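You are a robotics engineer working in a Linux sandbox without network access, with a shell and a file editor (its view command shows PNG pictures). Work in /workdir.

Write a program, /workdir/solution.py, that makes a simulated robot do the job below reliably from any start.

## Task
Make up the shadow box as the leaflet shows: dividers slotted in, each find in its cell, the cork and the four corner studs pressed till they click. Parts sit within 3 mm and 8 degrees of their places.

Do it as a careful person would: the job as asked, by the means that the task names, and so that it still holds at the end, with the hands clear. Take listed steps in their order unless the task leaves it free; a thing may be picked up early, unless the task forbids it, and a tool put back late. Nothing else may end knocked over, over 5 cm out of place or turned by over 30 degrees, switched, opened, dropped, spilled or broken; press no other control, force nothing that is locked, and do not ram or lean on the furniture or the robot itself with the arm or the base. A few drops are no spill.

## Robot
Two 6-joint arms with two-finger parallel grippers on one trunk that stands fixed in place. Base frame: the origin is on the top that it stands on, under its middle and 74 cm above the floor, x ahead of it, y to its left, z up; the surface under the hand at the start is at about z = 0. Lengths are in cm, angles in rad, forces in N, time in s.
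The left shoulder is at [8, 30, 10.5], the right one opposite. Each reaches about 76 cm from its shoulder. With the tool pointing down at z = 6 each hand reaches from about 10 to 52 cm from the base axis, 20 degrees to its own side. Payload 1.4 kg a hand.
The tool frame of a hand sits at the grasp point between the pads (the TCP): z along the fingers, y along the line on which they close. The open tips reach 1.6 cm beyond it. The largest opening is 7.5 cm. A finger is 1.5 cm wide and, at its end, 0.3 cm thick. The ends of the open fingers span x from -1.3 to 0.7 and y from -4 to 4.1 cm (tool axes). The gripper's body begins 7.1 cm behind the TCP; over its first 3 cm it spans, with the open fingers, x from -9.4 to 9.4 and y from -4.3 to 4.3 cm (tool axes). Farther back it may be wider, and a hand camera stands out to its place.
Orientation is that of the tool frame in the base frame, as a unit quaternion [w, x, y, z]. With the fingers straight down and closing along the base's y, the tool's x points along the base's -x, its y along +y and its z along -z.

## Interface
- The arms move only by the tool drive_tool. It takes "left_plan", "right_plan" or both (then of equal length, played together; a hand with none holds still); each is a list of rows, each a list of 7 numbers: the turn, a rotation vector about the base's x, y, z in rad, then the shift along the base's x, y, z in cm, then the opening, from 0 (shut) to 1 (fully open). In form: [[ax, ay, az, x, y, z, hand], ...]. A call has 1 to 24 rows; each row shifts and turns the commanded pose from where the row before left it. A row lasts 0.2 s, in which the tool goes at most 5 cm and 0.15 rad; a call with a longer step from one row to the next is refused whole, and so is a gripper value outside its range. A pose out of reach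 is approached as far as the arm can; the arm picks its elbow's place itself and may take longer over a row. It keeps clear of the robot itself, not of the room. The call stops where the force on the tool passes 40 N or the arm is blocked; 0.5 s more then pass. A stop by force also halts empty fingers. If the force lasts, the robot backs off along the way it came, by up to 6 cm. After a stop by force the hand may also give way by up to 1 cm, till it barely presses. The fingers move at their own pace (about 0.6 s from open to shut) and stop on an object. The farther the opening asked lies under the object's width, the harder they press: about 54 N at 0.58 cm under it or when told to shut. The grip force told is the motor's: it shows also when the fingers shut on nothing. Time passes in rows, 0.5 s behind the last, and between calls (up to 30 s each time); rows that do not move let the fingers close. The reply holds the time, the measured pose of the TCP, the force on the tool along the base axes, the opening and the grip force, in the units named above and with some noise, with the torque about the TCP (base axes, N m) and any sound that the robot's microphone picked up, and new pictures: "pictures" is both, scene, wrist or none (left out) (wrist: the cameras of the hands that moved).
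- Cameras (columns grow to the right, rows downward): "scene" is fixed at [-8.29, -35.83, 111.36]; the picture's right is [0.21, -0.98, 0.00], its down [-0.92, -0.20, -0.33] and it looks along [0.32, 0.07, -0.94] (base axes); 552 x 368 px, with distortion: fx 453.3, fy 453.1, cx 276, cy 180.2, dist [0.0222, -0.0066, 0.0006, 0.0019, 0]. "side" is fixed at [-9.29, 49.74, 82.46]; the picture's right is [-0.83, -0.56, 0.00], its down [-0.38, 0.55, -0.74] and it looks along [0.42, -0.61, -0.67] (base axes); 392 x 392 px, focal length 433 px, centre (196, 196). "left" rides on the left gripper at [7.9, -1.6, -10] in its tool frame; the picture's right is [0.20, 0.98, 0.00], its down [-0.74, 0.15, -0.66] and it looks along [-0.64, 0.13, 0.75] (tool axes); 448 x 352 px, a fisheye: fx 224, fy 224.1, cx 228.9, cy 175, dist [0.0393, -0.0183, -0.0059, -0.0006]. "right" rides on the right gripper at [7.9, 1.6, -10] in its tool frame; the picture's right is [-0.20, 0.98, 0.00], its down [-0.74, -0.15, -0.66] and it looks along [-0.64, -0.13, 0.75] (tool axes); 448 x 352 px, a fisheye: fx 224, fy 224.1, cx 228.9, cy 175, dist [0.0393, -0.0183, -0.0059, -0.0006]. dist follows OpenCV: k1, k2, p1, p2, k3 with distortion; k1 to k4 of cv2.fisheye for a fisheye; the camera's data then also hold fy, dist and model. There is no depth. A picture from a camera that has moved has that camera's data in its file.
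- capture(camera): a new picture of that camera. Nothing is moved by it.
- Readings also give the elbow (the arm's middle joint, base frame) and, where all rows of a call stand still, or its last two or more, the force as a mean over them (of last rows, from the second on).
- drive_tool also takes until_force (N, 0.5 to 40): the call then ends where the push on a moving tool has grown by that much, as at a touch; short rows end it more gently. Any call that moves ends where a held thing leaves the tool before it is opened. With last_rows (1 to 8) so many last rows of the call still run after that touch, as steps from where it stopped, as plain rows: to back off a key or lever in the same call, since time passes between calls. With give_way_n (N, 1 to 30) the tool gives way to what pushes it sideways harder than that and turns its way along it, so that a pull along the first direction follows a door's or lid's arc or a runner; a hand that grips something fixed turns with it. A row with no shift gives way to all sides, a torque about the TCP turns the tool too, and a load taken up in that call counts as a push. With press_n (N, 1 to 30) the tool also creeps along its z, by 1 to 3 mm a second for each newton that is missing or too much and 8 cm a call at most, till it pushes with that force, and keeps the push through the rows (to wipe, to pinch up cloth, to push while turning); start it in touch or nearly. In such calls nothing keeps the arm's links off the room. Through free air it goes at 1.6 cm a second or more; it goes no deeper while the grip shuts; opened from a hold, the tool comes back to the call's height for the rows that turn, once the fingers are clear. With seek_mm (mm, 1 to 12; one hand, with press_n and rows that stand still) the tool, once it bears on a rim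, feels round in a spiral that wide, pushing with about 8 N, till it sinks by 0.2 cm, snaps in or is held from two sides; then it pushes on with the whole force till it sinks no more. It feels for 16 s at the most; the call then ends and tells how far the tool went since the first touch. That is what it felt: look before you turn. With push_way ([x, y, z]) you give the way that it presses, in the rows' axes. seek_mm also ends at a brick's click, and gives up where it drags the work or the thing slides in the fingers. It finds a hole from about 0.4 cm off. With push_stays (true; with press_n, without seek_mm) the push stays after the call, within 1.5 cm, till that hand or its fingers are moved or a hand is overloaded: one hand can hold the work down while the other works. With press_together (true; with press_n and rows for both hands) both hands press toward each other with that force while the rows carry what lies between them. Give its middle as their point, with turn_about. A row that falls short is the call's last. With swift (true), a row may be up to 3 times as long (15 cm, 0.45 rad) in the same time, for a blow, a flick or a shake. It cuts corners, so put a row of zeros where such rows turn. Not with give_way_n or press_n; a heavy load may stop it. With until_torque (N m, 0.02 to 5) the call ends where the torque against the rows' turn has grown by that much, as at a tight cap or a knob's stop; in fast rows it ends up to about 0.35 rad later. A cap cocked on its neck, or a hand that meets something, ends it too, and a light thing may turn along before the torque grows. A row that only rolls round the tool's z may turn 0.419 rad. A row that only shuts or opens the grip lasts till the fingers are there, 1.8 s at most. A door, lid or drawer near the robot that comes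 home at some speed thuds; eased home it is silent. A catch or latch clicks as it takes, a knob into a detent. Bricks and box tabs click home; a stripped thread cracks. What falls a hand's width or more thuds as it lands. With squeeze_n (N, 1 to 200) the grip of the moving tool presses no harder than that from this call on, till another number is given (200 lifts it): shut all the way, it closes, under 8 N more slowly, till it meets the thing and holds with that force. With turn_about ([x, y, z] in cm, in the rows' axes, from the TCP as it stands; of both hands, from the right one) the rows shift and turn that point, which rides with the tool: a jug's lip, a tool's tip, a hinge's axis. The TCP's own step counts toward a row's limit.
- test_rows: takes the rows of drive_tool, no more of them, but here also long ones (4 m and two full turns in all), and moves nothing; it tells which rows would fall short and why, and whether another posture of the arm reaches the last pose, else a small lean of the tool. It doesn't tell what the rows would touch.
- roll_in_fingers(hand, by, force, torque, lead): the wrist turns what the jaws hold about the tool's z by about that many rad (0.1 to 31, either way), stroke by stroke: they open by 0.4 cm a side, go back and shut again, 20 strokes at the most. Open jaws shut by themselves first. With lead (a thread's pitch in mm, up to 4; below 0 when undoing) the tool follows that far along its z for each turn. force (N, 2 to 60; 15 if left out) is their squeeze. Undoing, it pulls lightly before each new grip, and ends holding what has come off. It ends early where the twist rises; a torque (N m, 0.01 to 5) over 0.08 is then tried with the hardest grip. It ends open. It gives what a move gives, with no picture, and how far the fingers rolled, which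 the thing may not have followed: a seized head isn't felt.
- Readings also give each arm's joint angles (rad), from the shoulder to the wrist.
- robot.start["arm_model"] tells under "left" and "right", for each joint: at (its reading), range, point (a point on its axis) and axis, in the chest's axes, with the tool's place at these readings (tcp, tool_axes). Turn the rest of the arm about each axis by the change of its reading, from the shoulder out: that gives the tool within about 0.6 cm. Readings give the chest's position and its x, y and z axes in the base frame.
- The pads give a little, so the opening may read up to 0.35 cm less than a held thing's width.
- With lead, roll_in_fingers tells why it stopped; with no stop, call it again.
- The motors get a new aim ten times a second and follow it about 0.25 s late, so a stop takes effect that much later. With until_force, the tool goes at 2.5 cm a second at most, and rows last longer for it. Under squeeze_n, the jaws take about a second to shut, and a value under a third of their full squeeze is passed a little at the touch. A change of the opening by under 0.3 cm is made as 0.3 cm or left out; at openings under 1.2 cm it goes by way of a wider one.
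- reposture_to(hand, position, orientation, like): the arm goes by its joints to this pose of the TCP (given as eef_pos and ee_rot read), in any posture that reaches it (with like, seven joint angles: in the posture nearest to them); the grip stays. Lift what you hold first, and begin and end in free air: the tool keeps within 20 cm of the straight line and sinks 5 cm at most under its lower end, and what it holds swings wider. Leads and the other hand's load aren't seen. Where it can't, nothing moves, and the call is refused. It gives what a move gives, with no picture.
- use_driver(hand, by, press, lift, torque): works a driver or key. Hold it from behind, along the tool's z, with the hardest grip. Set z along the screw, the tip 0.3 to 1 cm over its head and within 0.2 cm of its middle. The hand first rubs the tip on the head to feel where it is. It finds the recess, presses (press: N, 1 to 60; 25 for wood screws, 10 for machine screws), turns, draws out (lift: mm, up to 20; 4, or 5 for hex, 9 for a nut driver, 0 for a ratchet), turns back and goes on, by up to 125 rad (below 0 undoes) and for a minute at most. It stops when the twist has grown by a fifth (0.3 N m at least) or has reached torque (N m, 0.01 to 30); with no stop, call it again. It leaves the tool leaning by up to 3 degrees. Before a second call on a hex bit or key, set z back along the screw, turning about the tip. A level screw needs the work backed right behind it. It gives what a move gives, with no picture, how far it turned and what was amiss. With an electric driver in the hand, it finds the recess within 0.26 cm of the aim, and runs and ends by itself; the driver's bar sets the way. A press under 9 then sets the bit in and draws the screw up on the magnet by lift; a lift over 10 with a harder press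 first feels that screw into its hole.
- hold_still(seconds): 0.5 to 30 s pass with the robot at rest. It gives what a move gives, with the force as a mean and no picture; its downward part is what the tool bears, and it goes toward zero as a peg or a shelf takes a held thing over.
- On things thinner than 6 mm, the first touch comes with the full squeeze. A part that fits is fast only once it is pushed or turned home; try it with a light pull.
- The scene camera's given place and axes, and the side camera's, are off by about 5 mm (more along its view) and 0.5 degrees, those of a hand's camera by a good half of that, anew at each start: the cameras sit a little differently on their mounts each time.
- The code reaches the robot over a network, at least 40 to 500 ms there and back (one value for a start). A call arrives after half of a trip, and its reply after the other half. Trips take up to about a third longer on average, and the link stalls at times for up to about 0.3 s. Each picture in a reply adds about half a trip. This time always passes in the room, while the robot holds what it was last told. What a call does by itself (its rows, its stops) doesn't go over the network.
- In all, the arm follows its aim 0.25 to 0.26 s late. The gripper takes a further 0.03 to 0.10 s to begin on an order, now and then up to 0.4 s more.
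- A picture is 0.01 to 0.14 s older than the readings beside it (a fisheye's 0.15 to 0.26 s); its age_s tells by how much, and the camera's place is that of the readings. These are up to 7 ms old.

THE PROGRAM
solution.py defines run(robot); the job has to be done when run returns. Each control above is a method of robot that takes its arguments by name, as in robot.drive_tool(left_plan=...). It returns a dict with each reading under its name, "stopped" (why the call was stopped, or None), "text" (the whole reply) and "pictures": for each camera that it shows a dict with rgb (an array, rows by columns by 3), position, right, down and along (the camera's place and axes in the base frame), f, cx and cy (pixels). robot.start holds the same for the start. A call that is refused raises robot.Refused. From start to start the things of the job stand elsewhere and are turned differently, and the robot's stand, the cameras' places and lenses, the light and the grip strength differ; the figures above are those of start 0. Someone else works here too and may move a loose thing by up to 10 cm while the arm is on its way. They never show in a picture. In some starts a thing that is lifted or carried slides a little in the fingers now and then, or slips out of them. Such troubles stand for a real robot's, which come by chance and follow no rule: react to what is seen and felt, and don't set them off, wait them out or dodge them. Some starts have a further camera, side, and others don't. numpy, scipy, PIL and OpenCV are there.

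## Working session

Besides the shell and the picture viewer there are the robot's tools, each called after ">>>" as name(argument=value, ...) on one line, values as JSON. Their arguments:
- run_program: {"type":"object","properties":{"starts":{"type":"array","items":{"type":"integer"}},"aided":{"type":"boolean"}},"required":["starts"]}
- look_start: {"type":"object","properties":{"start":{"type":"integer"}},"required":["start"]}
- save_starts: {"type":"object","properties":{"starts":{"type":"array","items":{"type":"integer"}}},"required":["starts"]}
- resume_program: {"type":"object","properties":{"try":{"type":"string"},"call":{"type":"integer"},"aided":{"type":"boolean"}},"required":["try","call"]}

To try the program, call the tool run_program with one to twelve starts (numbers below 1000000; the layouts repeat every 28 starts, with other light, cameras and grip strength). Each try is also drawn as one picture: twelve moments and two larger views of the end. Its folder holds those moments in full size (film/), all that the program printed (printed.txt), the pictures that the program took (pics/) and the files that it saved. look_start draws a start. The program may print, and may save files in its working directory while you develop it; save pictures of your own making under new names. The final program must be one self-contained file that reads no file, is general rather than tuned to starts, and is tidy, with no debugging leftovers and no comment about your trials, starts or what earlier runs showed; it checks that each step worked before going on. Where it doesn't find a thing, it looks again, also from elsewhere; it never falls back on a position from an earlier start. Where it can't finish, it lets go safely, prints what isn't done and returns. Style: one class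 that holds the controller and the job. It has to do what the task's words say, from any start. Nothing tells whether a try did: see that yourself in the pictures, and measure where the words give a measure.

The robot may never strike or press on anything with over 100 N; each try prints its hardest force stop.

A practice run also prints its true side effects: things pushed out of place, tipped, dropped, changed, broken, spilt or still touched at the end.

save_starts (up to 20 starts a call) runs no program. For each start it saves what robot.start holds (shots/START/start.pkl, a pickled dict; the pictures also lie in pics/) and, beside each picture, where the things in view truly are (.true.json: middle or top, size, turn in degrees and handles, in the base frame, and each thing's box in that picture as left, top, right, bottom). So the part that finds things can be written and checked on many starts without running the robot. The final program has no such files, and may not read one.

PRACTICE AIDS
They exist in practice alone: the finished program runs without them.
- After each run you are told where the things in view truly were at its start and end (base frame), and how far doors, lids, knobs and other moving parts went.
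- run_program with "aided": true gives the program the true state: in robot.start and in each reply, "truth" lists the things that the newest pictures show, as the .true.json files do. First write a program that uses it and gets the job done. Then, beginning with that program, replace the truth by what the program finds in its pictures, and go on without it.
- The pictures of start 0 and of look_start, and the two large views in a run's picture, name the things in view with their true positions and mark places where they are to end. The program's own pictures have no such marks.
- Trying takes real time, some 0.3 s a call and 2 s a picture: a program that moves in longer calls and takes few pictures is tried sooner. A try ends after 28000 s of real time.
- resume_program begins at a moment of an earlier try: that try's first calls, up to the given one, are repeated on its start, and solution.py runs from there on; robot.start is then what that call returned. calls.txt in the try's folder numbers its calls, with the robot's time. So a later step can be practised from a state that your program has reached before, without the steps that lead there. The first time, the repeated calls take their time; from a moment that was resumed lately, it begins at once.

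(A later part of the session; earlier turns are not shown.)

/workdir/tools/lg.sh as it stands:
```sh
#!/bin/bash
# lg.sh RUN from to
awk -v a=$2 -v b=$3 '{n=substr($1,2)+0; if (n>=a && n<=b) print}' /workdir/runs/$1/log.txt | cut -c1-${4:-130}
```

```bash
cd /workdir && bash tools/lg.sh 029_start115 50 118 120 | cut -d' ' -f1,3-; cat src/e_things.py | sed -n 1,110p
```

```text
#50 calibrate True 9 [27.88 15.38 4.72 -0.01]
#50 STOCK missing []
#50 PLAN long divider left lean 0 hold 1.5 cost 1.4 w0.4/2.4 lead 0 gap 9.1 from [23 38] to [28 15] 
#55  measure long divider 0.63 [-0.05 -0.10 0.09 0.00]
#56  settle True n 1 err [-0.00 0.09 0.11] 
#58  settle True n 1 err [-0.01 -0.01 0.03] 
#59  close True 0.31 50.8 [-0.02 0.00 -0.05]
#60  glide rise  err [-0.08 -0.01 -0.43] F [1 -1 -1] 
#60  held merit 0.59 0.71 [0.10 0.02 0.00] [-1 -1 -4]  
#60 pick True
#63  box share 0.79 n 434 [0.05 -0.06 -0.00] [-7 -4 -2]
#63  held merit 0.56 0.61 [0.05 -0.00 -0.01] [-3 3 2]  
#64  settle True n 1 err [-0.07 -0.05 -0.10] miss [-0.05 0.09 2.83] -3
#65  box share 0.80 n 434 [-0.03 0.05 -0.03] [-7 -5 3]
#65  held merit 0.61 [-0.20 0.01 0.01] [1 -7 0]  miss [-0.32 0.16 2.85] -8
#67  settle True n 2 err [0.01 0.03 0.01] miss [0.01 -0.01 2.78] 4
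#68  glide lower_to  err [-0.04 -0.01 0.50] F [0 -0 4] miss [-0.02 0.03 2.23] -2
#69  glide lower_to  err [-0.03 0.01 0.17] F [-1 0 1] miss [0.00 0.02 2.25] -2
#70  WIGGLE insert miss [-0.07 -0.05 2.17] -5
#71  glide lower_to  err [0.06 -0.05 0.43] F [0 0 4] miss [-0.07 -0.07 2.15] -5
#71  BLOCKED excess -0.33 miss [-0.07 -0.07 2.15] -5
#72  box share 0.82 n 439 [0.04 0.02 -0.03] [-5 -4 -1]
#72  held merit 0.68 [0.12 -0.00 0.02] [0 -11 -1]  miss [0.08 -0.06 2.14] -4
#75  settle True n 3 err [-0.01 -0.04 0.08] miss [-0.03 0.01 2.86] -1
#76  glide lower_to  err [0.00 -0.00 0.39] F [1 -0 4] miss [0.00 -0.00 2.12] -1
#77  glide lower_to  err [0.00 -0.00 0.06] F [0 0 2] miss [0.00 -0.00 2.14] -1
#78  WIGGLE insert miss [-0.09 -0.14 2.03] -10
#79  glide lower_to  err [0.18 -0.06 0.27] F [1 -0 3] miss [-0.09 -0.18 1.98] -7
#80  glide work_in 3 err [0.04 -0.06 -0.03] F [-0 0 5] miss [-0.11 -0.02 1.13] -1
#81  glide work_in 3 err [-0.01 -0.09 0.60] F [0 1 9] miss [-0.11 0.03 0.92] -1
#82  WIGGLE work_in miss [-0.05 -0.04 0.93] -1
#83  glide work_in 5 err [0.03 -0.04 0.78] F [0 -1 13] miss [-0.06 -0.03 0.90] -1
#84  WIGGLE work_in miss [0.00 -0.06 0.88] -1
#85  glide work_in 7 err [0.05 0.05 0.79] F [0 -0 16] miss [0.02 -0.06 0.86] -1
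#85 insert False miss [0.02 -0.06 0.86] -1
#86  glide ease  err [0.03 0.05 0.10] F [0 -0 3] 
#87  glide rise  err [0.08 0.18 -0.52] F [-2 2 -2] 
#87 SQUARE_UP
#90  settle True n 1 err [-0.03 0.04 -0.20] 
#91  glide square_up 13 err [0.28 -0.06 -0.17] F [4 1 15] 
#92  glide ease  err [-0.02 0.01 0.14] F [-0 -0 2] 
#93  settle True n 1 err [0.13 0.13 0.18] 
#94  glide feel_table  err [0.00 -0.03 0.50] F [-0 0 4] 
#94  table -0.05
#95  glide rise  err [-0.14 -0.08 -0.68] F [-0 0 -1] 
#95  BLOCKED excess -0.05 
#95   square_up -> None 
#97  box share 0.80 n 438 [0.02 -0.02 0.04] [-4 -3 -5]
#97  held merit 0.67 [-0.06 0.02 0.01] [2 -3 -5]  
#98  settle True n 1 err [-0.14 0.17 -0.09] miss [0.17 0.13 2.85] -3
#99  box share 0.80 n 438 [-0.05 0.04 -0.01] [-6 -4 3]
#99  held merit 0.69 [-0.06 -0.00 0.02] [-2 -13 -1]  miss [0.05 0.19 2.86] -8
#101  settle True n 2 err [0.05 0.00 0.02] miss [0.07 -0.05 2.80] 0
#102  glide lower_to  err [0.05 0.02 0.48] F [-1 0 4] miss [0.08 -0.07 2.21] -3
#103  glide lower_to  err [0.05 0.03 0.15] F [-0 0 2] miss [0.09 -0.07 2.23] -3
#104  WIGGLE insert miss [-0.07 -0.13 2.14] -8
#105  glide lower_to  err [0.14 -0.11 0.38] F [0 0 4] miss [-0.07 -0.17 2.10] -8
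#106  glide work_in 3 err [0.04 -0.12 0.16] F [-1 1 4] miss [-0.09 -0.06 1.44] -8
#107  glide work_in 3 err [0.08 -0.10 0.33] F [1 1 5] miss [-0.07 -0.10 0.95] -5
#108  glide work_in 3 err [0.07 -0.14 0.79] F [0 2 10] miss [-0.12 -0.09 0.92] -5
#109  WIGGLE work_in miss [-0.07 -0.14 0.91] -3
#110  glide work_in 5 err [0.06 -0.14 0.80] F [0 -1 14] miss [-0.12 -0.10 0.89] -3
#111  WIGGLE work_in miss [-0.13 -0.14 0.89] -5
#112  glide work_in 7 err [0.12 -0.14 0.80] F [0 0 14] miss [-0.11 -0.14 0.87] -5
#112 insert False miss [-0.11 -0.14 0.87] -5
#113  glide ease  err [0.02 -0.00 0.12] F [2 -1 2] 
#114  glide rise  err [0.07 0.12 -0.57] F [-1 0 -1] 
#114 SQUARE_UP
#117  settle True n 1 err [0.01 -0.01 -0.10] 
#118  glide square_up 13 err [0.30 -0.07 -0.14] F [1 0 14] 
# ------------------------------------------------------------------------------------------ the things

FLOOR, RIM = 0.66, 3.14
BOX_LENGTH, BOX_WIDTH, INNER_LENGTH, INNER_WIDTH = 12.9, 7.2, 11.8, 6.1  # all from the middle
CORNER_PINS = [(i * 12.35, j * 6.65) for i, j in ((-1, -1), (-1, 1), (1, 1), (1, -1))]


def cell(column, row):
    """The middle of a cell; columns count from the leaflet's left, row 1 is the far one and -1 the near one."""
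    return (column - 1.5) * 6, row * 3.15


def box_model():
    cones, blocks, lines = [], [], []

    def post(place, radius, bottom, top, rounded=False):
        cones.append((*place, radius, radius, bottom, top - rounded * radius * 0.6))
        lines.extend([circle(*place, radius, bottom, 0.4), circle(*place, radius * (0.7 if rounded else 1), top, 0.4)])

    def block(place, a, b, bottom, top):
        blocks.append((*place, a, b, bottom, top))
        lines.append(block_edges(*blocks[-1]))

    for place in (cell(0, 1), cell(3, -1)):
        post(place, 0.28, FLOOR, 2.52, rounded=True)
    for place in (cell(0, -1), cell(3, 1)):
        post(place, 0.79, FLOOR, 2.13)
        post(place, 0.285, 2.13, 4.1, rounded=True)
    post(cell(2, 1), 1.43, FLOOR, 1.29)
    lines.append(circle(*cell(2, 1), 1.06, 1.29, 0.4))
    post(cell(2, -1), 1.05, FLOOR, 1.56)
    post(cell(2, -1), 0.52, 1.56, 2.96, rounded=True)
    block(cell(1, 1), 0.79, 1.49, FLOOR, 2.31)
    block(cell(1, 1), 0.27, 0.77, 2.31, 2.78)
    block(cell(1, -1), 1.48, 2.59, FLOOR, 2.46)
    lines.append(rectangle(*cell(1, -1), 1.14, 2.26, 2.46))
    cones += [(*place, 0.17, 0.17, RIM, 3.7) for place in CORNER_PINS]
    lines.append(rectangle(0, 0, BOX_LENGTH, BOX_WIDTH, RIM))
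    for side in (-1, 1):
        blocks += [(side * 12.35, 0, 0.55, BOX_WIDTH, 0, RIM), (0, side * 6.65, BOX_LENGTH, 0.55, 0, RIM)]
        for x in (-9, -3, 3, 9):
            lines += [rectangle(x * 1.004, side * 3.19, 2.68, 2.87, FLOOR, 0.75),
                      line((x - 2.5, side * INNER_WIDTH, RIM), (x + 2.5, side * INNER_WIDTH, RIM), 0.6)]
        for other in (-1, 1):
            x, y = side * INNER_LENGTH, side * INNER_WIDTH
            lines += [line((x, other * 0.5, RIM), (x, other * 5.8, RIM), 0.6),
                      line((x, other * 0.23, 1), (x, other * 0.23, RIM), 0.7)]
            lines += [line((slot + other * 0.23, y, 1), (slot + other * 0.23, y, RIM), 0.7) for slot in (-6, 0, 6)]
    return model(cones, blocks, lines)


def open_fingers_model():
    """The outline of the fully open fingers as a hand's camera sees them, in the tool's axes."""
    lines = []
    for side in (-1, 1):
        outer, knee, shoulder, back, middle, root, tip, tip_end = (
            (x, side * (FULL_OPENING / 2 + y), z) for x, y, z in
            ((0.63, 0.298, 1.3), (0.66, 0.731, -1.25), (0.678, 2.192, -4.8), (-0.504, -0.018, 1.5),
             (-3.264, 0.097, -1.6), (-5.355, 0.249, -4), (0.522, 0, 1.6), (0.522, 0.12, 1.6)))
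        lines += [line(outer, knee, 0.3), line(knee, shoulder), line(back, middle), line(middle, root, 0.7),
                  line(tip, tip_end, 0.04)]
    return model(lines=lines)


def fingers_model(opening):
    """The fingers and the front of the gripper's body as blocks, in the tool's axes."""
    levels, backs, thicknesses = np.array(FINGER_SECTIONS)[::-1].T
    blocks = [(-4.3, 0, 5.1, 4.3, -11, -6.5)]
    for z in np.arange(TIP, -6.5, -0.45):
        back, thickness = np.interp(z - 0.3, levels, backs), np.interp(z - 0.3, levels, thicknesses)
        blocks += [((0.66 + back) / 2, side * (opening + thickness) / 2, (0.66 - back) / 2, thickness / 2, z - 0.45, z)
                   for side in (-1, 1)]
    return model(blocks=blocks)


def rack_model():
    clips = [(i * 4, y + j * 0.53, 0.78, 0.27, PLATE, 1.2) for i in (-1, 1) for j in (-1, 1) for y in (-6.75, -2.25, 2.25, 6.75)]
    return model(blocks=[(0, 0, RACK_WIDTH, RACK_LENGTH, 0, PLATE), *clips])


def divider_model(half_length, notches, from_top):
    """A strip that stands on its edge along x, notched to half its height."""
    open_side, whole_side, middle = (2.55, 0.03, 1.27) if from_top else (0.03, 2.55, 1.3)
    ends = [-half_length, *[x + side * 0.26 for x in notches for side in (-1, 1)], half_length]
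    corners, blocks = [], [(0, 0, half_length, 0.205, *sorted((whole_side, middle)))]
    for a, b in zip(ends[::2], ends[1::2]):
        corners += [(a, middle), (a, open_side), (b, open_side), (b, middle)]
        blocks.append(((a + b) / 2, 0, (b - a) / 2, 0.205, 0.03, 2.55))
    corners[0], corners[-1] = (-half_length, whole_side), (half_length, whole_side)
    lines = []
    for (x, z), (next_x, next_z) in zip(corners, corners[1:] + corners[:1]):
        lines += [line((x, y, z), (next_x, y, next_z), 0.7 if z == next_z else 0.25) for y in (-0.205, 0.205)]
        lines.append(line((x, -0.16, z), (x, 0.16, z), 0.05))
    return model(blocks=blocks, lines=lines)


def disc_model(radius):
    return turned_model([(radius, radius, 0.03, 0.77)], [(radius, 0.03), (radius, 0.77), (0.36, 0.77)])


def cog_model(teeth, radius, half_tooth):
    tooth = [(radius - 0.23, -half_tooth), (radius, -half_tooth), (radius, half_tooth), (radius - 0.23, half_tooth)]
    corners = [corner for k in range(teeth) for corner in tooth @ flat_pose(0, 0, -2 * np.pi * (k + 0.6) / teeth)[:2, :2]]
    return model([(0, 0, radius - 0.05, radius - 0.05, 0, 0.78)], lines=[outline(corners, 0.78, 1), circle(0, 0, 0.36, 0.78, 0.22)])


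def domino_model():
    pips = [circle(i * 0.55, j * 1.1 + i * 0.55, 0.165, 0.86) for i in (-1, 0, 1) for j in (-1, 1)]
    block = (0, 0, 1.085, 2.18, 0.03, 0.86)
    return model(blocks=[block], lines=[block_edges(*block, 0.3), *pips])
```

```bash
cd /workdir && sed -n 110,226p src/e_things.py; cat tools/show.py; ls runs/029_start115 | head; ls runs/029_start115/film
```

```text
    return model(blocks=[block], lines=[block_edges(*block, 0.3), *pips])


def mask_model():
    """The mask with its hair toward y: the strokes of its outline, ears, face, brows, eyes, nose, hair and mouth."""
    strokes = [[(0, 2.22), (0.34, 2.01), (0.69, 1.68), (0.95, 1.16), (1.1, 0.51), (1.08, -0.49), (1.03, -0.97),
                (0.82, -1.44), (0.52, -1.87), (0, -2.21)],
               [(1.27, 0.08), (1.45, -0.19), (1.47, -0.52), (1.28, -0.92), (1.1, -0.98)],
               [(0.54, 1.5), (0.71, 0.91), (0.79, 0.36), (0.78, -0.89), (0.6, -1.39), (0.43, -1.77)],
               [(0, -0.06), (0.35, 0.33), (0.72, 0.33)], [(0.17, -0.2), (0.52, -0.13), (0.7, 0)],
               [(0.13, -0.3), (0.13, -0.87), (0.24, -1.13), (0, -1.25)], [(0, 0.55), (0.37, 0.9), (0.6, 0.89)],
               [(0, 1.52), (0.55, 1.62)], [(0, -1.52), (0.3, -1.57), (0, -1.77)]]
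    lines = [outline(np.multiply(stroke, (side, 1)), 0.88, 0.22, closed=False) for stroke in strokes for side in (-1, 1)]
    return model([(0, y, 0.8, 0.8, 0, 0.87) for y in (-1.45, 1.45)],
                 [(0, 0, 1.12, 1.4, 0, 0.87), (0, -0.42, 1.5, 0.45, 0, 0.87)], lines, drawn=True)


PLATE, RACK_LENGTH, RACK_WIDTH = 0.5, 8.5, 5.5
FEET = model([(0, 0, 5, 5, 0, 4)], [(6, y, 3.6, 10.1, 0, 0.2) for y in (-30, 30)])  # of the mast and the arms
BOX, RACK, OPEN_FINGERS = box_model(), rack_model(), open_fingers_model()
SPOOL = turned_model([(1.17, 1.17, 0, 0.33), (1.14, 1.14, 0.33, 2.47), (1.17, 1.17, 2.47, 2.8)],
                     [(1.17, 0), (1.17, 2.47), (1.17, 2.8), (0.355, 2.8)])
BOTTLE = turned_model([(0.98, 0.98, 0, 2.05), (0.776, 0.776, 2.05, 2.75), (0.837, 0.837, 2.75, 3.03)],
                      [(0.98, 0), (0.776, 2.31), (0.837, 3.03), (0.574, 3.04)])
CORK = turned_model([(0.38, 0.6, 0, 0.4), (0.7, 0.78, 0.4, 1.4)], [(0.38, 0), (0.7, 0.4), (0.78, 1.4)])
THIMBLE = turned_model([(0.96, 0.6, 0, 2.14)], [(0.96, 0), (0.605, 2.14)])
STUD = turned_model([(0.62, 0.62, 0, 0.56)], [(0.62, 0)], dome=(0.62, 0.56, 0.42))


def kind_of(name, solid, colours, goals, entry, band, holds, period=0.0, pressed=False, play=0.1, bright=False):
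    """A kind of part.

    Its colour, as (warmth, greenness), lies between a pale and a strong one; a bright part is lighter than the table.
    Its goals are its bottom's poses in the box. It meets what takes it at the height entry, where it may be off by play.
    The fingers take it by the band between two heights, at one of its holds (width, x, y, the tool's yaw).
    Its period is the least turn that leaves it as it was; a round part has none.
    """
    width = holds[0][0]
    height = sum(solid.dome[1:]) if solid.dome else solid.lines[:, 2].max()
    steps = np.arange(-90, 91) * 0.15
    plane = np.stack(np.meshgrid(steps, steps[70:111], [0]), -1).reshape(-1, 3)
    tall = (0, 0, 0, 0, -9, 9)
    gap = distance_to(model(solid.cones + tall, solid.blocks + tall), plane)
    spins = [flat_pose(0, 0, turn) for turn in np.arange(0, 2 * np.pi - 0.01, period or 15 * DEG)]
    return Record(name=name, solid=solid, colours=np.array(colours), goals=goals, entry=entry, band=band, holds=holds, period=period,
                  spins=spins, pressed=pressed, play=play, bright=bright, racked=width < 1, height=height,
                  radius=norm(plane[gap < 0.1], axis=1).max(), face=plane[gap < -min(0.3, 0.35 * width)] + (0, 0, height),
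                  around=plane[(gap > 0.35) & (gap < 0.8), :2])


def in_cell(column, row, z):
    return [flat_pose(*cell(column, row), 0, z)]


def across(width, teeth=np.inf):
    """The one hold of a round part; on a cog it puts two teeth against each finger."""
    return [(width, 0, 0, 2 * np.pi * 0.1 / teeth + np.pi / 2)]


WOOD = (0.4, 0.07), (0.6, 0.09)
KINDS = [  # in the leaflet's order
    kind_of("long divider", divider_model(12.13, (-6, 0, 6), True), WOOD, [flat_pose(0, 0, 0, FLOOR)], RIM, (1.3, 2.55),
            [(0.4, -4.2, 0, 0), (0.4, 1.6, 0, 0)], np.pi, play=0.05),
    kind_of("short divider", divider_model(6.41, (0,), False), WOOD, [flat_pose(x, 0, np.pi / 2, FLOOR) for x in (-6, 0, 6)],
            RIM, (1.3, 2.55), [(0.4, -2.2, 0, 0), (0.4, 1.6, 0, 0)], np.pi, play=0.05),
    kind_of("bottle", BOTTLE, ((-0.35, -0.07), (-1.3, -0.11)), in_cell(2, 1, FLOOR), 1.29, (1.0, 2.0), across(2.0), play=0.05),
    kind_of("teal spool", SPOOL, ((-0.7, 0.34), (-1.05, 0.51)), in_cell(3, -1, FLOOR), 2.52, (1.5, 2.8), across(2.35)),
    kind_of("red spool", SPOOL, ((0.8, -0.37), (1.25, -0.54)), in_cell(0, 1, FLOOR), 2.52, (1.5, 2.8), across(2.35)),
    kind_of("cork", CORK, ((0.62, 0.12), (0.8, 0.12)), in_cell(2, 1, FLOOR + 2.6), FLOOR + 3.1, (0.7, 1.4), across(1.6), pressed=True),
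    kind_of("large bead", disc_model(1.46), ((0.5, -0.02), (1.5, 0.11)), in_cell(0, -1, 2.13), 4.1, (0.1, 0.8), across(3.0)),
    kind_of("large cog", cog_model(14, 1.66, 0.18), ((0.5, 0.14), (1.0, 0.29)), in_cell(3, 1, 2.13), 4.1, (0.1, 0.8),
            across(3.35, 14), 2 * np.pi / 14),
    kind_of("small bead", disc_model(1.0), ((0.0, 0.28), (0.12, 0.55)), in_cell(0, -1, 2.93), 4.1, (0.15, 0.8), across(2.1)),
    kind_of("small cog", cog_model(10, 1.12, 0.16), ((-0.08, 0.01), (0.0, 0.02)), in_cell(3, 1, 2.93), 4.1, (0.15, 0.8),
            across(2.25, 10), 2 * np.pi / 10, bright=True),
    kind_of("thimble", THIMBLE, ((-0.08, 0.02), (0.06, 0.04)), in_cell(2, -1, 1.56), 2.96, (0.3, 1.1), across(1.75)),
    kind_of("domino", domino_model(), ((-0.07, 0.02), (0.18, 0.04)), in_cell(1, -1, 2.2), 2.42, (0.35, 0.9),
            [(2.2, 0, 0, np.pi / 2), (4.4, 0, 0, 0)], np.pi, bright=True),
    kind_of("mask", mask_model(), ((0.05, 0.01), (0.24, 0.02)), in_cell(1, 1, 2.31), 2.78, (0.1, 0.9),
            [(3.1, 0, -0.37, -np.pi / 2), (3.1, 0, -0.37, np.pi / 2), (4.5, 0, 0, 0), (4.5, 0, 0, np.pi)], 2 * np.pi),
    kind_of("corner stud", STUD, ((0.5, 0.17), (1.35, 0.38)), [flat_pose(*pin, 0, RIM) for pin in CORNER_PINS], 3.7, (0.15, 0.6),
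            across(1.25), pressed=True)]
LEANS = np.array([0, 10, -10, 20, -20, 30, -30, 38, -38, 45]) * DEG
CELL_POINTS = np.array([(x, y, 2) for x in np.linspace(-12, 12, 7) for y in (-6, 0, 6)])
PAD = np.array([(x, 0, z) for z in np.arange(TIP, -1.3, -0.05) for x in np.arange(0.63, -3, -0.05)
                if x > np.interp(z, (-1.25, TIP), (-3.0, -0.5))])


def hold_pose(kind, hold, lean, aside=0.0):
    """The tool's pose in a part's axes: the fingers' lowest corner at the foot of its band, the pads' middle aside from the hold."""
    T = tool_pose((0, 0, 0), 0, lean)
    pad = apply(T, PAD)
    lift = kind.band[0] - pad[:, 2].min()
    touching = pad[pad[:, 2] + lift < min(kind.band[1], kind.band[0] + 0.8)]
    return flat_pose(*hold[1:]) @ shifted(T, (aside - touching[:, 0].mean(), 0, lift))


def grips_of(kind):
    """All ways to grip a part, the handiest first; each has a width, a price and the tool's pose in the part's axes."""
    grips = [Record(width=hold[0], pose=hold_pose(kind, hold, lean, aside),
                    price=4 * lean ** 2 + 4 * abs(aside) + 1.5 * (hold[0] > kind.holds[0][0]))
             for hold in kind.holds for lean in LEANS for aside in ((0,) if kind.racked or lean > 0.55 else (0, 0.55, -0.55))]
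    return sorted(grips, key=lambda grip: grip.price)


GRIPS = {kind.name: grips_of(kind) for kind in KINDS}
LEAFLET_WIDTH, LEAFLET_HEIGHT, LEAFLET_LEAN = 21.0, 28.0, 30 * DEG  # half the width; the height along its slope


def leaflet_gap(points):
    """The distance of points from the leaflet and its stand; its foot lies along y and it leans toward x."""
    x, y, z = points.T
    sin, cos = np.sin(LEAFLET_LEAN), np.cos(LEAFLET_LEAN)
    gaps = np.stack([np.maximum(z * sin - x * cos, x - 22), abs(y) - LEAFLET_WIDTH, z - LEAFLET_HEIGHT * cos])
    return norm(np.maximum(gaps, 0), axis=0) + np.minimum(gaps.max(0), 0)


# show.py RUN out.png scale half n1 n2 ... : pictures of calls with the logged fits
from dev import *
def fits(run):
    try: return calls(f'/workdir/runs/{run}/fits.pkl')
    except FileNotFoundError: return []
def picture(C,n):
    while not C[n][2].get('pictures'): n-=1
    return list(C[n][2]['pictures'].items())[0]
def shown(run,ns,s,half,box=True,marks=True):
    C=calls(f'/workdir/runs/{run}/calls.pkl'); F=fits(run); out=[]
    for n in ns:
        name,p=picture(C,n); v=Record(image=p['rgb'].astype(np.float32),lens=lens_of(p)); v.clear=np.full(v.image.shape[:2],255,np.uint8)
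        im=cv2.resize(bgr(v),None,fx=s,fy=s,interpolation=cv2.INTER_CUBIC); c=project(v.lens,inverse(CAMERA[name])[:3,3]+[0,0,0]) if name in HANDS else (200,180)
        c=project(v.lens,apply(inverse(CAMERA[name]),[0,0,1.8]))
        for m,nm,hand,gr,items in F:
            if m==n and marks:
                v.clear=clear_pixels(v.lens,np.eye(4),np.empty((0,4)),gr)
                for it,col in zip(items,[(255,255,0),(0,255,255)]):
                    if it and not hasattr(it[0],'contents'): it[0].contents=()
                    if it and (box or col[0]): draw(v,it[0],it[1],s,it[2],im,col,r=9)
                if nm=='seated': c=project(v.lens,items[0][1][:3,3])
        im=crop(im,c,s,half) if half else im[::-1,::-1].copy()
        cv2.putText(im,str(n),(3,14),0,.5,(255,255,255),1); out.append(im)
    return out
if __name__=='__main__':
    run,s,half,cols=sys.argv[1],float(sys.argv[2]),int(sys.argv[3]),int(sys.argv[4])
    ims=shown(run,[int(a) for a in sys.argv[5:]],s,half,box=not os.environ.get('NOBOX'),marks=not os.environ.get('BARE'))
    while len(ims)%cols: ims.append(ims[0]*0)
    cv2.imwrite('/workdir/v/a.png',np.vstack([np.hstack(ims[i:i+cols]) for i in range(0,len(ims),cols)]))
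calls.pkl
calls.txt
film
film.png
fits.pkl
log.txt
pics
printed.txt
snap_129_plan.pkl
snap_136_close.pkl
00_0s.png
01_28s.png
02_70s.png
03_95s.png
04_167s.png
05_209s.png
06_290s.png
07_363s.png
08_500s.png
09_621s.png
10_810s.png
11_861s.png
```

```bash
cd /workdir && cat src/o_plan.py
```

```text
    # ---- planning

    def stance(self, hand, part, where, grip):
        """The best way for the hand to stand at a part at this pose, spun as the part allows, or None.

        The hand comes from straight above or, where the robot's body is in the way, slantwise along the fingers' width.
        """
        kind, in_box, options = part.kind, self.in_box(where), []
        blank = self.blank_view(hand, grip.width) if in_box else None
        for spin in kind.spins:
            T = where @ spin @ grip.pose
            low = self.angles_for(hand, raised(T, -0.3))
            slack = guard_gap(low, grip.width + 1.3) if joint_margin(low) > 0.04 else -1
            for lead in (0, 3, -3) if slack > -0.5 else ():
                lift = np.array([lead * T[1, 1], -lead * T[0, 1], CARRY_HEIGHT - where[2, 3]])
                high = self.angles_for(hand, shifted(T, lift + (0, 0, 0.3)))
                margin = min(joint_margin(low), joint_margin(high))
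                least = min(slack, guard_gap(high, grip.width + 1.3)) if margin > 0.04 else -1
                if least > -0.5:
                    cost = 0.06 / margin + 0.15 * low[5] ** 2 + 0.5 * (low[4] - np.pi / 2) ** 2 + 3 * max(0.0, 1.5 - least) ** 2
                    cost += 0.1 * abs(lead) + sum(price for side, q, price in self.shunned if side == hand and norm(q - low) < 0.3)
                    if in_box:
                        cost += 0.3 / (0.03 + self.shows(T @ self.mount(hand), blank, apply(self.box(), CELL_POINTS)).mean())
                    options.append(Record(cost=cost, spin=spin, low=T, lift=lift, ends=(low, high), tight=least < 1.5))
                if in_box or kind.racked or self.held or least > 1.2 or (margin <= 0.04 and slack > 3):
                    break
        best = None
        for option in sorted(options, key=lambda each: each.cost):
            if option.cost > (best.cost if best else UNREACHABLE):
                break
            gaps = np.min([self.clearances(hand, q, PARKED, loaded=False) for q in option.ends], 0)
            if (gaps > LEAST_ROOM).all():
                self.fit_fingers(option, part, grip, in_box)
                option.cost += max(0.0, 1.5 - gaps.min()) + np.maximum(0.2 - gaps, 0) @ (0, 6, 2, 0, 0)
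                option.cost += 0 if in_box else 3 * self.hidden_share(hand, option.low, kind, where)
                if kind.pressed and in_box:
                    give = self.give(hand, option.ends[0])
                    room = guard_gap(option.ends[0] - 22 * give, grip.width)
                    option.cost += 25 * max(0.0, 18 * norm(give) - 0.2) + 3 * max(0.0, 0.5 - room) ** 2
                best = cheapest([best, option.cost < UNREACHABLE and option])
        return best

    def fit_fingers(self, stance, part, grip, in_box):
        """Give a stance the opening that best keeps the fingers off other things, and add what that costs."""
        choices = []
        for spare, price in ((2.0, 3 * stance.tight), (1.3, 0.2), (0.8, 0.6)):
            fingers = apply(stance.low, finger_cloud(grip.width + spare))
            if stance.lift[:2].any():
                fingers = np.vstack([fingers + stance.lift * share for share in (0, 0.2, 0.4)])
            gap = self.gap_to_things(fingers, part).min()
            choices.append((price + 3 * max(0.0, 0.45 - gap) if gap > (0.05 if in_box else 0.2) else UNREACHABLE, grip.width + spare))
            if gap > 0.45 and price < 1:
                break
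        stance.cost, stance.opening = stance.cost + min(choices)[0], min(choices)[1]

    def hidden_share(self, hand, T, kind, where):
        """How much of a part the box hides from the camera of a tool at this pose."""
        back = inverse(self.box())
        return hides(BOX, (back @ T @ self.mount(hand))[:3, 3], apply(back @ where, kind.face[::3] * (1, 1, 0.7))).mean()

    def known_stance(self, hand, part, where, grip):
        key = hand, id(part), where.tobytes(), id(grip)
        if key not in self.stances:
            self.stances[key] = self.stance(hand, part, where, grip)
        return self.stances[key]

    def plans_between(self, part, source, targets, hands=HANDS):
        """The best plan that takes a part from the source pose to one of the target poses with one hand, or None."""
        best = None
        for grip in GRIPS[part.kind.name]:
            if best and best.cost < grip.price + 1.5:
                break
            for hand in hands:
                pick = self.known_stance(hand, part, source, grip)
                if pick and not (best and best.cost < grip.price + pick.cost + 0.3):
                    for index, target in enumerate(targets):
                        put = self.known_stance(hand, part, target, grip)
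                        best = cheapest([best, put and Record(
                            cost=grip.price + pick.cost + put.cost, part=part, hand=hand, pick=pick, width=grip.width,
                            grip=pick.spin @ grip.pose, index=index, target=target, seat=None)])
        return best

    def free_seats(self, kind):
        return [seat for seat in kind.goals if not any(part.seat is seat for part in self.parts)]

    def direct_plan(self, part, source):
        seats = self.free_seats(part.kind)
        plan = self.plans_between(part, source, [self.box() @ seat for seat in seats])
        if plan:
            plan.seat = seats[plan.index]
        return plan

    def free_spots(self, part):
        """Spots (x, y) on the table with room for the part and the fingers."""
        spots = GRID[::2, ::2].reshape(-1, 2)
        spots = spots[self.open_table(spots, part.kind.radius + 2.5)]
        return spots[self.gap_to_things(np.c_[spots, np.full(len(spots), 0.25)], part) > min(5.9, part.kind.radius + 2.5)]

    def relay_plan(self, part):
        """A plan that sets a part down on the table where it can be taken on to its seat, or None."""
        kind, seat, spots = part.kind, self.box() @ self.free_seats(part.kind)[0], self.free_spots(part)
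        options, plans = [], []
        for first in HANDS:
            for second in HANDS:
                ends = ((first, part.pose), (second, seat))
                reaches = [norm(where[:2, 3] - SHOULDER[hand][:2]) for hand, where in ends]
                strain = sum((np.maximum(reach - 42, 0) / 4) ** 2 + (norm(spots - SHOULDER[hand][:2], axis=1) - np.clip(reach, 28, 40)) ** 2 / 30
                             for (hand, _), reach in zip(ends, reaches))
                options += [(strain[i], first, spots[i]) for i in np.argsort(strain)[:12] if max(reaches) < 68]
        for _, hand, spot in sorted(options, key=lambda option: option[0]):
            for yaw in np.arange(0, kind.period, np.pi / 4) if kind.period > 1 else [0]:
                where = flat_pose(*spot, yaw)
                plan = self.plans_between(part, part.pose, [where], [hand])
                onward = plan and self.direct_plan(part, where)
                if onward:
                    plan.cost += onward.cost + 1
                    plans.append(plan)
            if len(plans) > 8 or any(plan.cost < 7 for plan in plans):
                break
        return cheapest(plans)

    def plan_for(self, parts):
        """The best next move for one of these parts of one kind."""
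        self.stances.clear()
        plan = cheapest(self.direct_plan(part, part.pose) for part in parts)
        return plan if plan and plan.cost < 7 else cheapest([plan, *map(self.relay_plan, parts)])
```

```bash
cd /workdir && grep -n "picture\|wrist" runs/029_start115/calls.txt | sed -n 1,3p | cut -c1-200; python tools/show.py 029_start115 2 0 2 72 87 236 239
```

```text
(no output)
```

View /workdir/v/a.png

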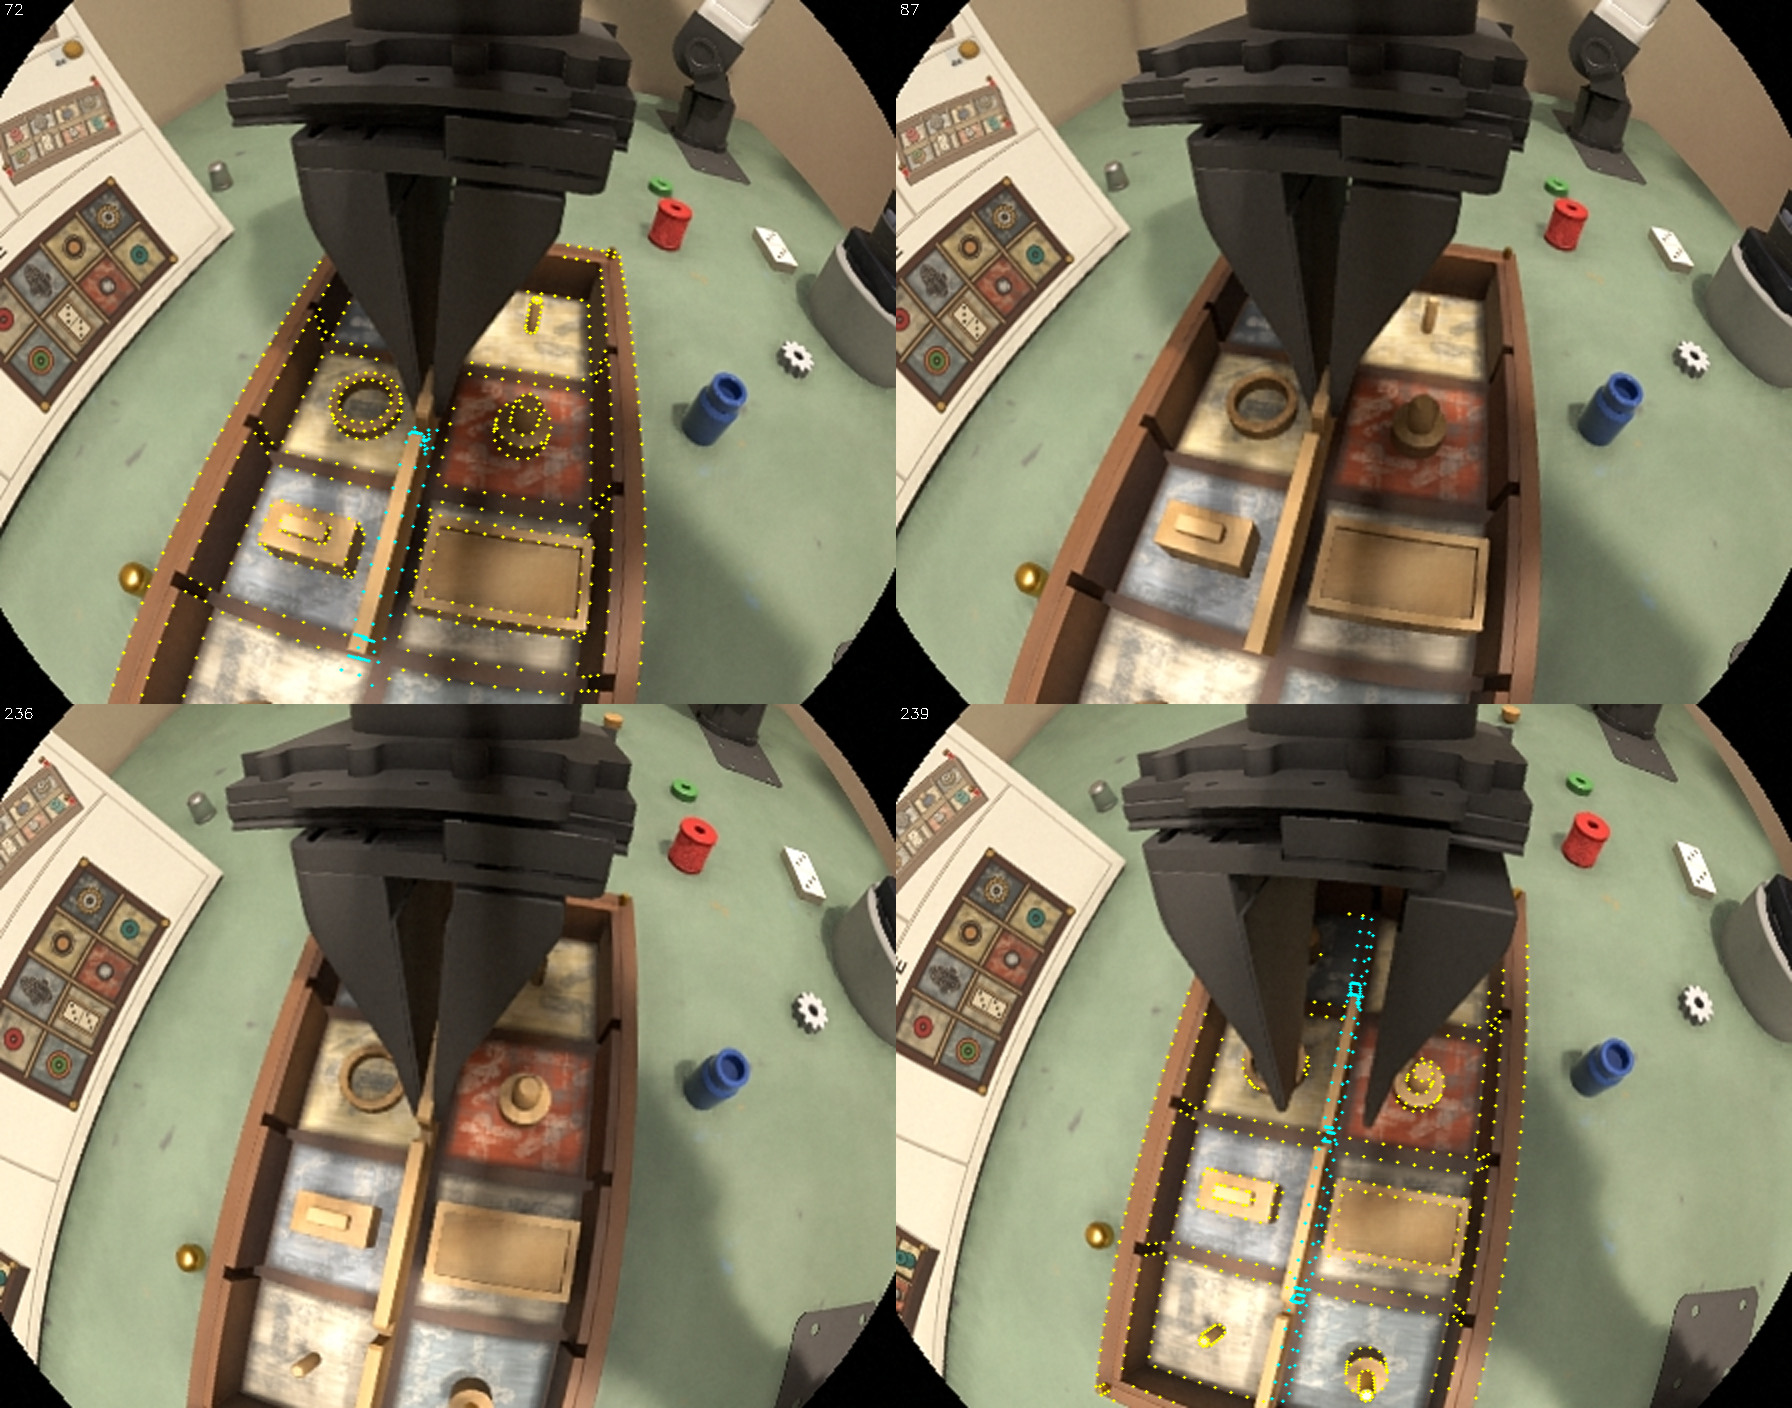

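```bash
cd /workdir && BARE=1 python tools/show.py 029_start115 1.6 0 2 55 60 65 129
```

```text
(no output)
```

View /workdir/v/a.png

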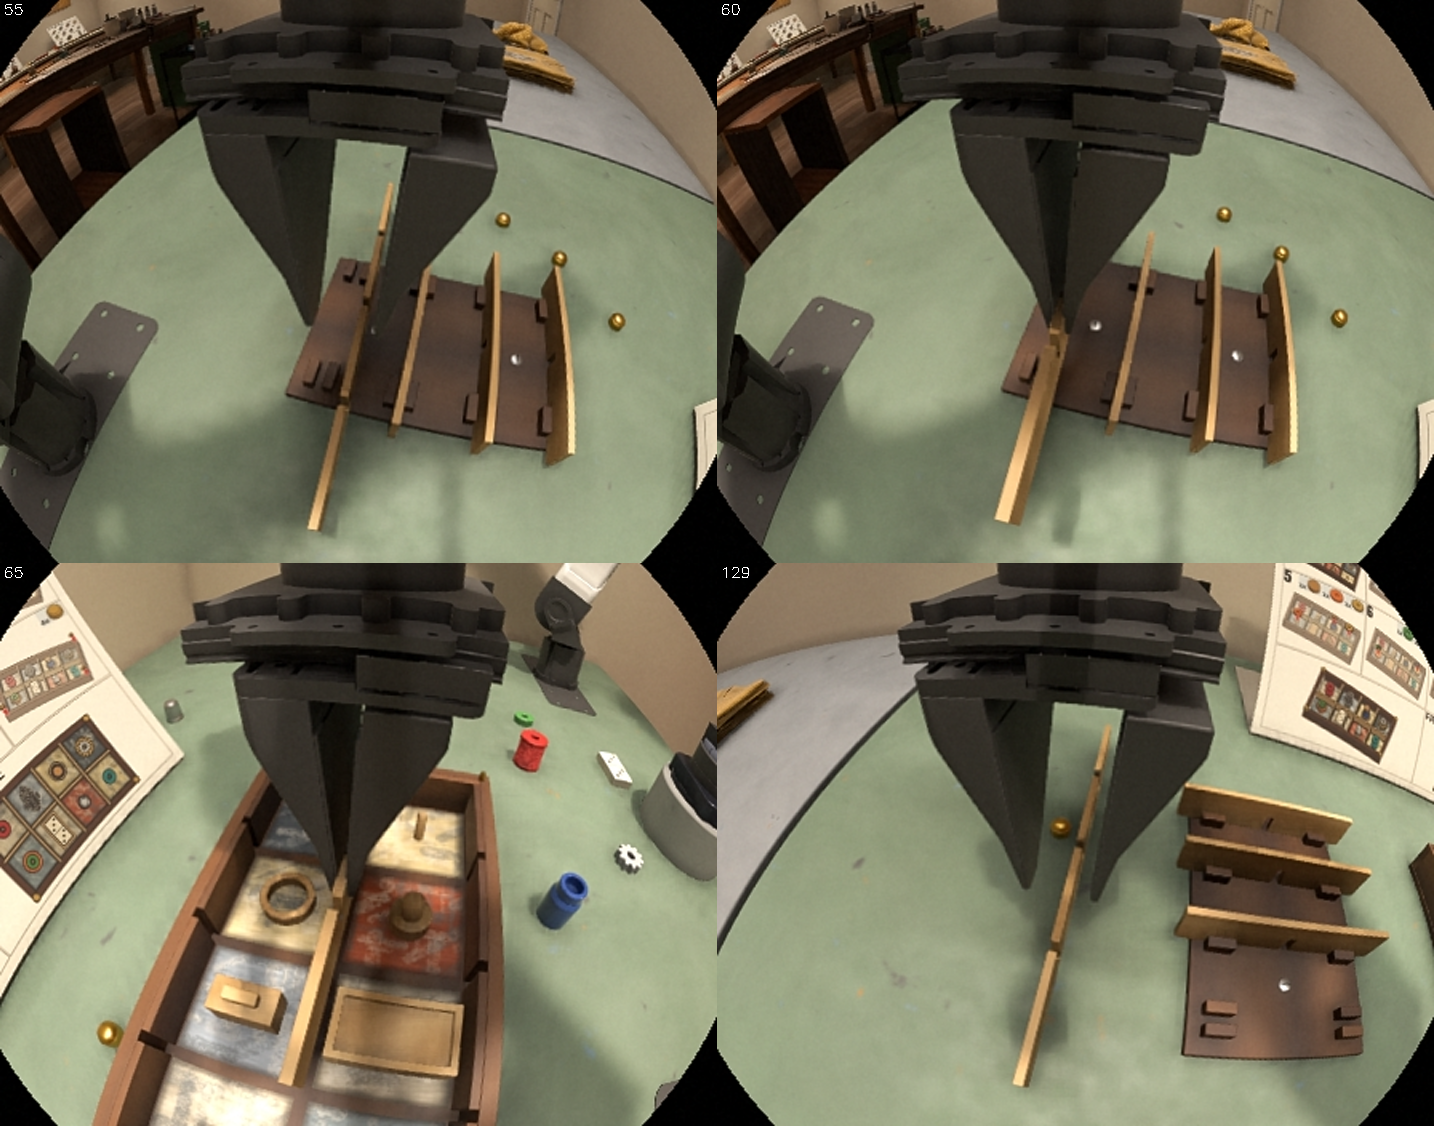

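```bash
cd /workdir && bash tools/lg.sh 029_start115 211 239 120 | cut -d' ' -f1,3-; cat src/n_find.py; grep -n "^def \|^[A-Z_]* = " src/f_search.py src/d_vision.py
```

```text
#211  glide rise  err [0.04 -0.07 -0.42] F [0 0 -0] 
#211   set_down -> True 
#211 PLAN long divider left lean 20 hold 1.3 cost 2.5 w0.4/2.4 lead 0 gap 11.5 from [23 56] to [28 15] 
#214  measure long divider 0.69 [0.25 -0.00 -0.10 0.01]
#215  settle True n 1 err [0.03 0.02 0.09] 
#218  settle True n 2 err [0.10 -0.06 0.02] 
#219  close True 0.31 50.8 [-0.07 0.00 0.06]
#220  glide rise  err [-0.08 -0.07 -0.51] F [0 0 -1] 
#220  held merit 0.72 [-0.01 0.03 0.00] [-1 6 -2]  
#220 pick True
#223  box share 0.82 n 481 [-0.10 -0.08 0.08] [-5 1 -9]
#223  held merit 0.83 [-0.01 0.00 -0.01] [1 -3 2]  
#224  settle True n 1 err [0.03 -0.07 -0.18] miss [-0.10 -0.03 2.74] -0
#225  box share 0.80 n 409 [-0.12 0.01 0.04] [-4 1 2]
#225  held merit 0.87 [0.00 -0.00 0.00] [2 -1 -0]  miss [-0.19 -0.00 2.75] -6
#229  settle True n 4 err [0.00 -0.03 0.05] miss [-0.03 -0.02 2.83] -6
#230  glide lower_to  err [-0.08 0.29 0.45] F [0 -0 2] miss [0.34 0.09 2.21] -1
#231  glide lower_to  err [-0.08 0.30 0.12] F [0 1 1] miss [0.35 0.09 2.23] 0
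#232  WIGGLE insert miss [0.35 0.01 2.21] -6
#233  glide lower_to  err [-0.03 0.41 0.35] F [-1 -1 2] miss [0.47 0.04 2.12] -5
#234  glide work_in 3 err [-0.01 0.22 -0.03] F [-0 -0 2] miss [0.27 0.03 1.31] -2
#235  glide work_in 3 err [0.02 0.21 -0.01] F [-1 -1 2] miss [0.25 -0.01 0.52] -1
#236  glide work_in 3 err [0.07 0.19 0.39] F [-1 -2 7] miss [0.22 -0.06 0.13] -0
#236 insert True miss [0.22 -0.06 0.13] -0
#237  glide ease  err [-0.01 0.13 0.16] F [2 -1 1] 
#239  glide rise  err [-0.11 0.18 -0.40] F [-0 0 -1] 
#239  box share 0.83 n 404 [0.03 -0.00 0.03] [-4 -2 -2]
#239 UNSEEN long divider rating 0.42 share 0.42 n 68 [-0.01 0.04 -0.00] [15 -18 12]
    # ---- finding the parts

    def open_table(self, spots, margin):
        """Which spots (x, y) lie on the table, at least margin from its edge, the box, the leaflet and the robot."""
        points = np.c_[spots.reshape(-1, 2), np.zeros(spots.size // 2)]
        in_box = abs(apply(inverse(self.box()), points)[:, :2]) - (BOX_LENGTH, BOX_WIDTH)
        gaps = [norm(np.maximum(in_box, 0), axis=1) + np.minimum(in_box.max(1), 0), leaflet_gap(apply(inverse(self.leaflet), points)),
                *[distance - points[:, :2] @ (x, y) for x, y, distance in self.table], distance_to(FEET, points + (0, 0, 0.1))]
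        return (np.min(gaps, 0) > margin).reshape(spots.shape[:-1])

    def ground(self, kind, where):
        """The height of what a part stands on there: the rack's plate or the table."""
        on_rack = distance_to(RACK, apply(inverse(self.rack) @ levelled(where, 0.25), kind.face * (1, 1, 0)))
        return PLATE * (kind.racked and np.mean(on_rack < 0) > 0.25)

    def others_in(self, view, but=None):
        """The models that may hide something in a view, with their poses in the camera's axes."""
        return [(solid, inverse(view.camera) @ where) for solid, where in self.obstacles(but) if solid is not RACK and solid is not FEET]

    def measure(self, part, view, where, reach, turn, height_spread=0.15):
        """Fit a part that stands within reach of a pose, turned by up to turn. The rating goes from 0 to 1."""
        kind, expected = part.kind, inverse(view.camera) @ where
        others = [(solid, T) for solid, T in self.others_in(view, part)
                  if 1 < norm(T[:3, 3] - expected[:3, 3]) < solid.reach + kind.radius + 6]
        turn = min(turn, kind.period / 2)
        turns = np.linspace(-turn, turn, 2 * round(turn * kind.radius / 0.2) + 1)
        spread = [0.5, 0.5, height_spread, 0.008, 0.008, 0.1 if kind.period else 1e-4]
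        starts = scan(view, kind.solid, expected, reach, turns if len(turns) > 1 else [0], 0.15, others)[:3]
        if kind.racked and norm(expected[:3, 3]) < 23:
            starts += [start @ pose((x, 0, 0)) for start in starts[:1] for x in np.linspace(-0.75, 0.75, 10)]
        fits = [fit(view, kind.solid, start, spread, (2.5, 2, 2, 1.5), others=others) for start in starts]
        for found in fits:
            found.rating = found.share * looks_like(kind, view, found.pose)
            if not kind.racked and not self.in_box(where):
                found.rating *= stands_on_table(kind, view, found.pose, others)
            found.place = view.camera @ found.pose
        return max(fits, key=lambda found: found.rating, default=Record(rating=0.0, place=where))

    def sights_of(self, kind, where, views):
        """The views that show a part at this pose, the best first."""
        points = apply(where, np.c_[kind.around[::7], kind.around[::7, 0] * 0 + kind.height / 2])
        rated = [(self.shows(view.camera, view, points).mean() ** 2 / norm(view.camera[:3, 3] - where[:3, 3]), view) for view in views]
        return [view for merit, view in sorted(rated, key=lambda pair: -pair[0]) if merit > 0.003]

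    def rate_candidate(self, part, where, views):
        """The rating and the pose of a part near this pose, by the views that show it best."""
        kind = part.kind
        where = levelled(where, self.ground(kind, where))
        found = [self.measure(part, view, where, 1.2 + kind.radius / 8, np.pi if kind.radius < 3 else 0.05)
                 for view in self.sights_of(kind, where, views)[:3]]
        if not found:
            return 0.0, where
        best = max(found, key=lambda each: each.rating)
        agreeing = sum(each.rating for each in found if norm(each.place[:2, 3] - best.place[:2, 3]) < 1)
        return (best.rating + agreeing / len(found)) / 2 * (1.6 if kind.solid.drawn else 1), levelled(best.place, where[2, 3])

    def assign(self, parts, rated):
        """Put the parts at the best of the rated poses that are free. Returns the least of their ratings."""
        ratings = []
        for part in parts:
            part.pose = None
        for rating, where in sorted(rated, key=lambda pair: -pair[0]):
            body = apply(where, parts[0].kind.face * (1, 1, 0.5))
            if len(ratings) < len(parts) and rating > GLIMPSED and np.mean(self.gap_to_things(body) < 0.2) < 0.15:
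                parts[len(ratings)].pose = where
                ratings.append(rating)
        return ratings[-1] if len(ratings) == len(parts) else 0.0

    def search(self, parts, views, centre=None):
        """Look for these parts of one kind in the views, round a place or all over. Returns the least rating."""
        kind = parts[0].kind
        if centre is None:
            grid = np.stack(np.meshgrid(np.arange(-12, 76, 0.3), np.arange(-86, 86, 0.3), indexing="ij"), -1)
        else:
            steps = np.arange(-13 - kind.radius, 13 + kind.radius, 0.3)
            grid = np.stack(np.meshgrid(steps, steps, indexing="ij"), -1) + centre[:2, 3]
        allowed = self.open_table(grid, 0)
        for wrong_kind, spot in self.mirages:
            allowed &= (wrong_kind is not kind) | (norm(grid - spot, axis=2) > 1.5)
        tried, rated, least = [], [], 0.0
        for some in [views] + [views[i::4] for i in range(4) if len(views) > max(i, 1)]:
            for where in find_candidates(kind, some, grid, allowed, 2 * len(parts) + 3):
                if all(norm(where[:2, 3] - other[:2, 3]) > 1 for other in tried):
                    tried.append(where)
                    self.assign(parts, [])
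                    rated.append(self.rate_candidate(parts[0], where, views))
                    least = self.assign(parts, rated)
                    if least > 0.72 and len(tried) > 2 * len(parts) - 1:
                        return least
            if least > 0.62:
                break
        return least

    def take_stock(self, views):
        """Find every loose part whose place isn't known."""
        for kind in sorted(KINDS, key=lambda each: -each.radius):
            wanted = [part for part in self.parts if part.kind is kind and self.place_of(part) is None]
            if wanted:
                self.search(wanted, views)
src/f_search.py:4:GRID = np.stack(np.meshgrid(np.arange(-25.0, 86), np.arange(-90.0, 91), indexing="ij"), -1)
src/f_search.py:7:def colours(image):
src/f_search.py:15:def table_likeness(tones):
src/f_search.py:20:def top_view(views, measure, z, grid=GRID, steepest=0.25):
src/f_search.py:34:def best_matches(layers, yaws, allowed=True, grid=GRID, count=1):
src/f_search.py:55:def ring(a, b, margins):
src/f_search.py:59:def find_leaflet(views):
src/f_search.py:72:def find_box(views, allowed=True):
src/f_search.py:84:def find_rack(views, allowed):
src/f_search.py:93:def colour_likeness(kind, tones):
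src/f_search.py:102:def tones_at(view, points):
src/f_search.py:108:def looks_like(kind, view, T):
src/f_search.py:116:def stands_on_table(kind, view, T, others):
src/f_search.py:129:def find_candidates(kind, views, grid, allowed, count):
src/f_search.py:140:def table_edge(views):
src/f_search.py:151:def clear_pixels(lens, camera, spheres, gripper=None):
src/f_search.py:170:def estimate(mean, covariance, clues, start):
src/f_search.py:184:def surprise(clue, state):
src/f_search.py:190:def linearised(function, state):
src/d_vision.py:3:def lens_of(picture):
src/d_vision.py:8:def project(lens, points):
src/d_vision.py:24:def pixel_rays(lens):
src/d_vision.py:36:def sample(image, pixels, outside=0.0):
src/d_vision.py:41:def edge_strength(image, pixels, normals, reach, drawn):
src/d_vision.py:55:def seen_edges(view, solid, T, others=()):
src/d_vision.py:71:def match_edges(view, pixels, normals, reach, drawn=False):
src/d_vision.py:83:def edge_jacobian(lens, T, points, normals):
src/d_vision.py:90:def fit(view, solid, expected, spread, reaches, start=None, others=()):
src/d_vision.py:116:def edge_field(view, drawn):
src/d_vision.py:129:def scan(view, solid, T, reach, turns=(0,), spacing=0.3, others=()):
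```

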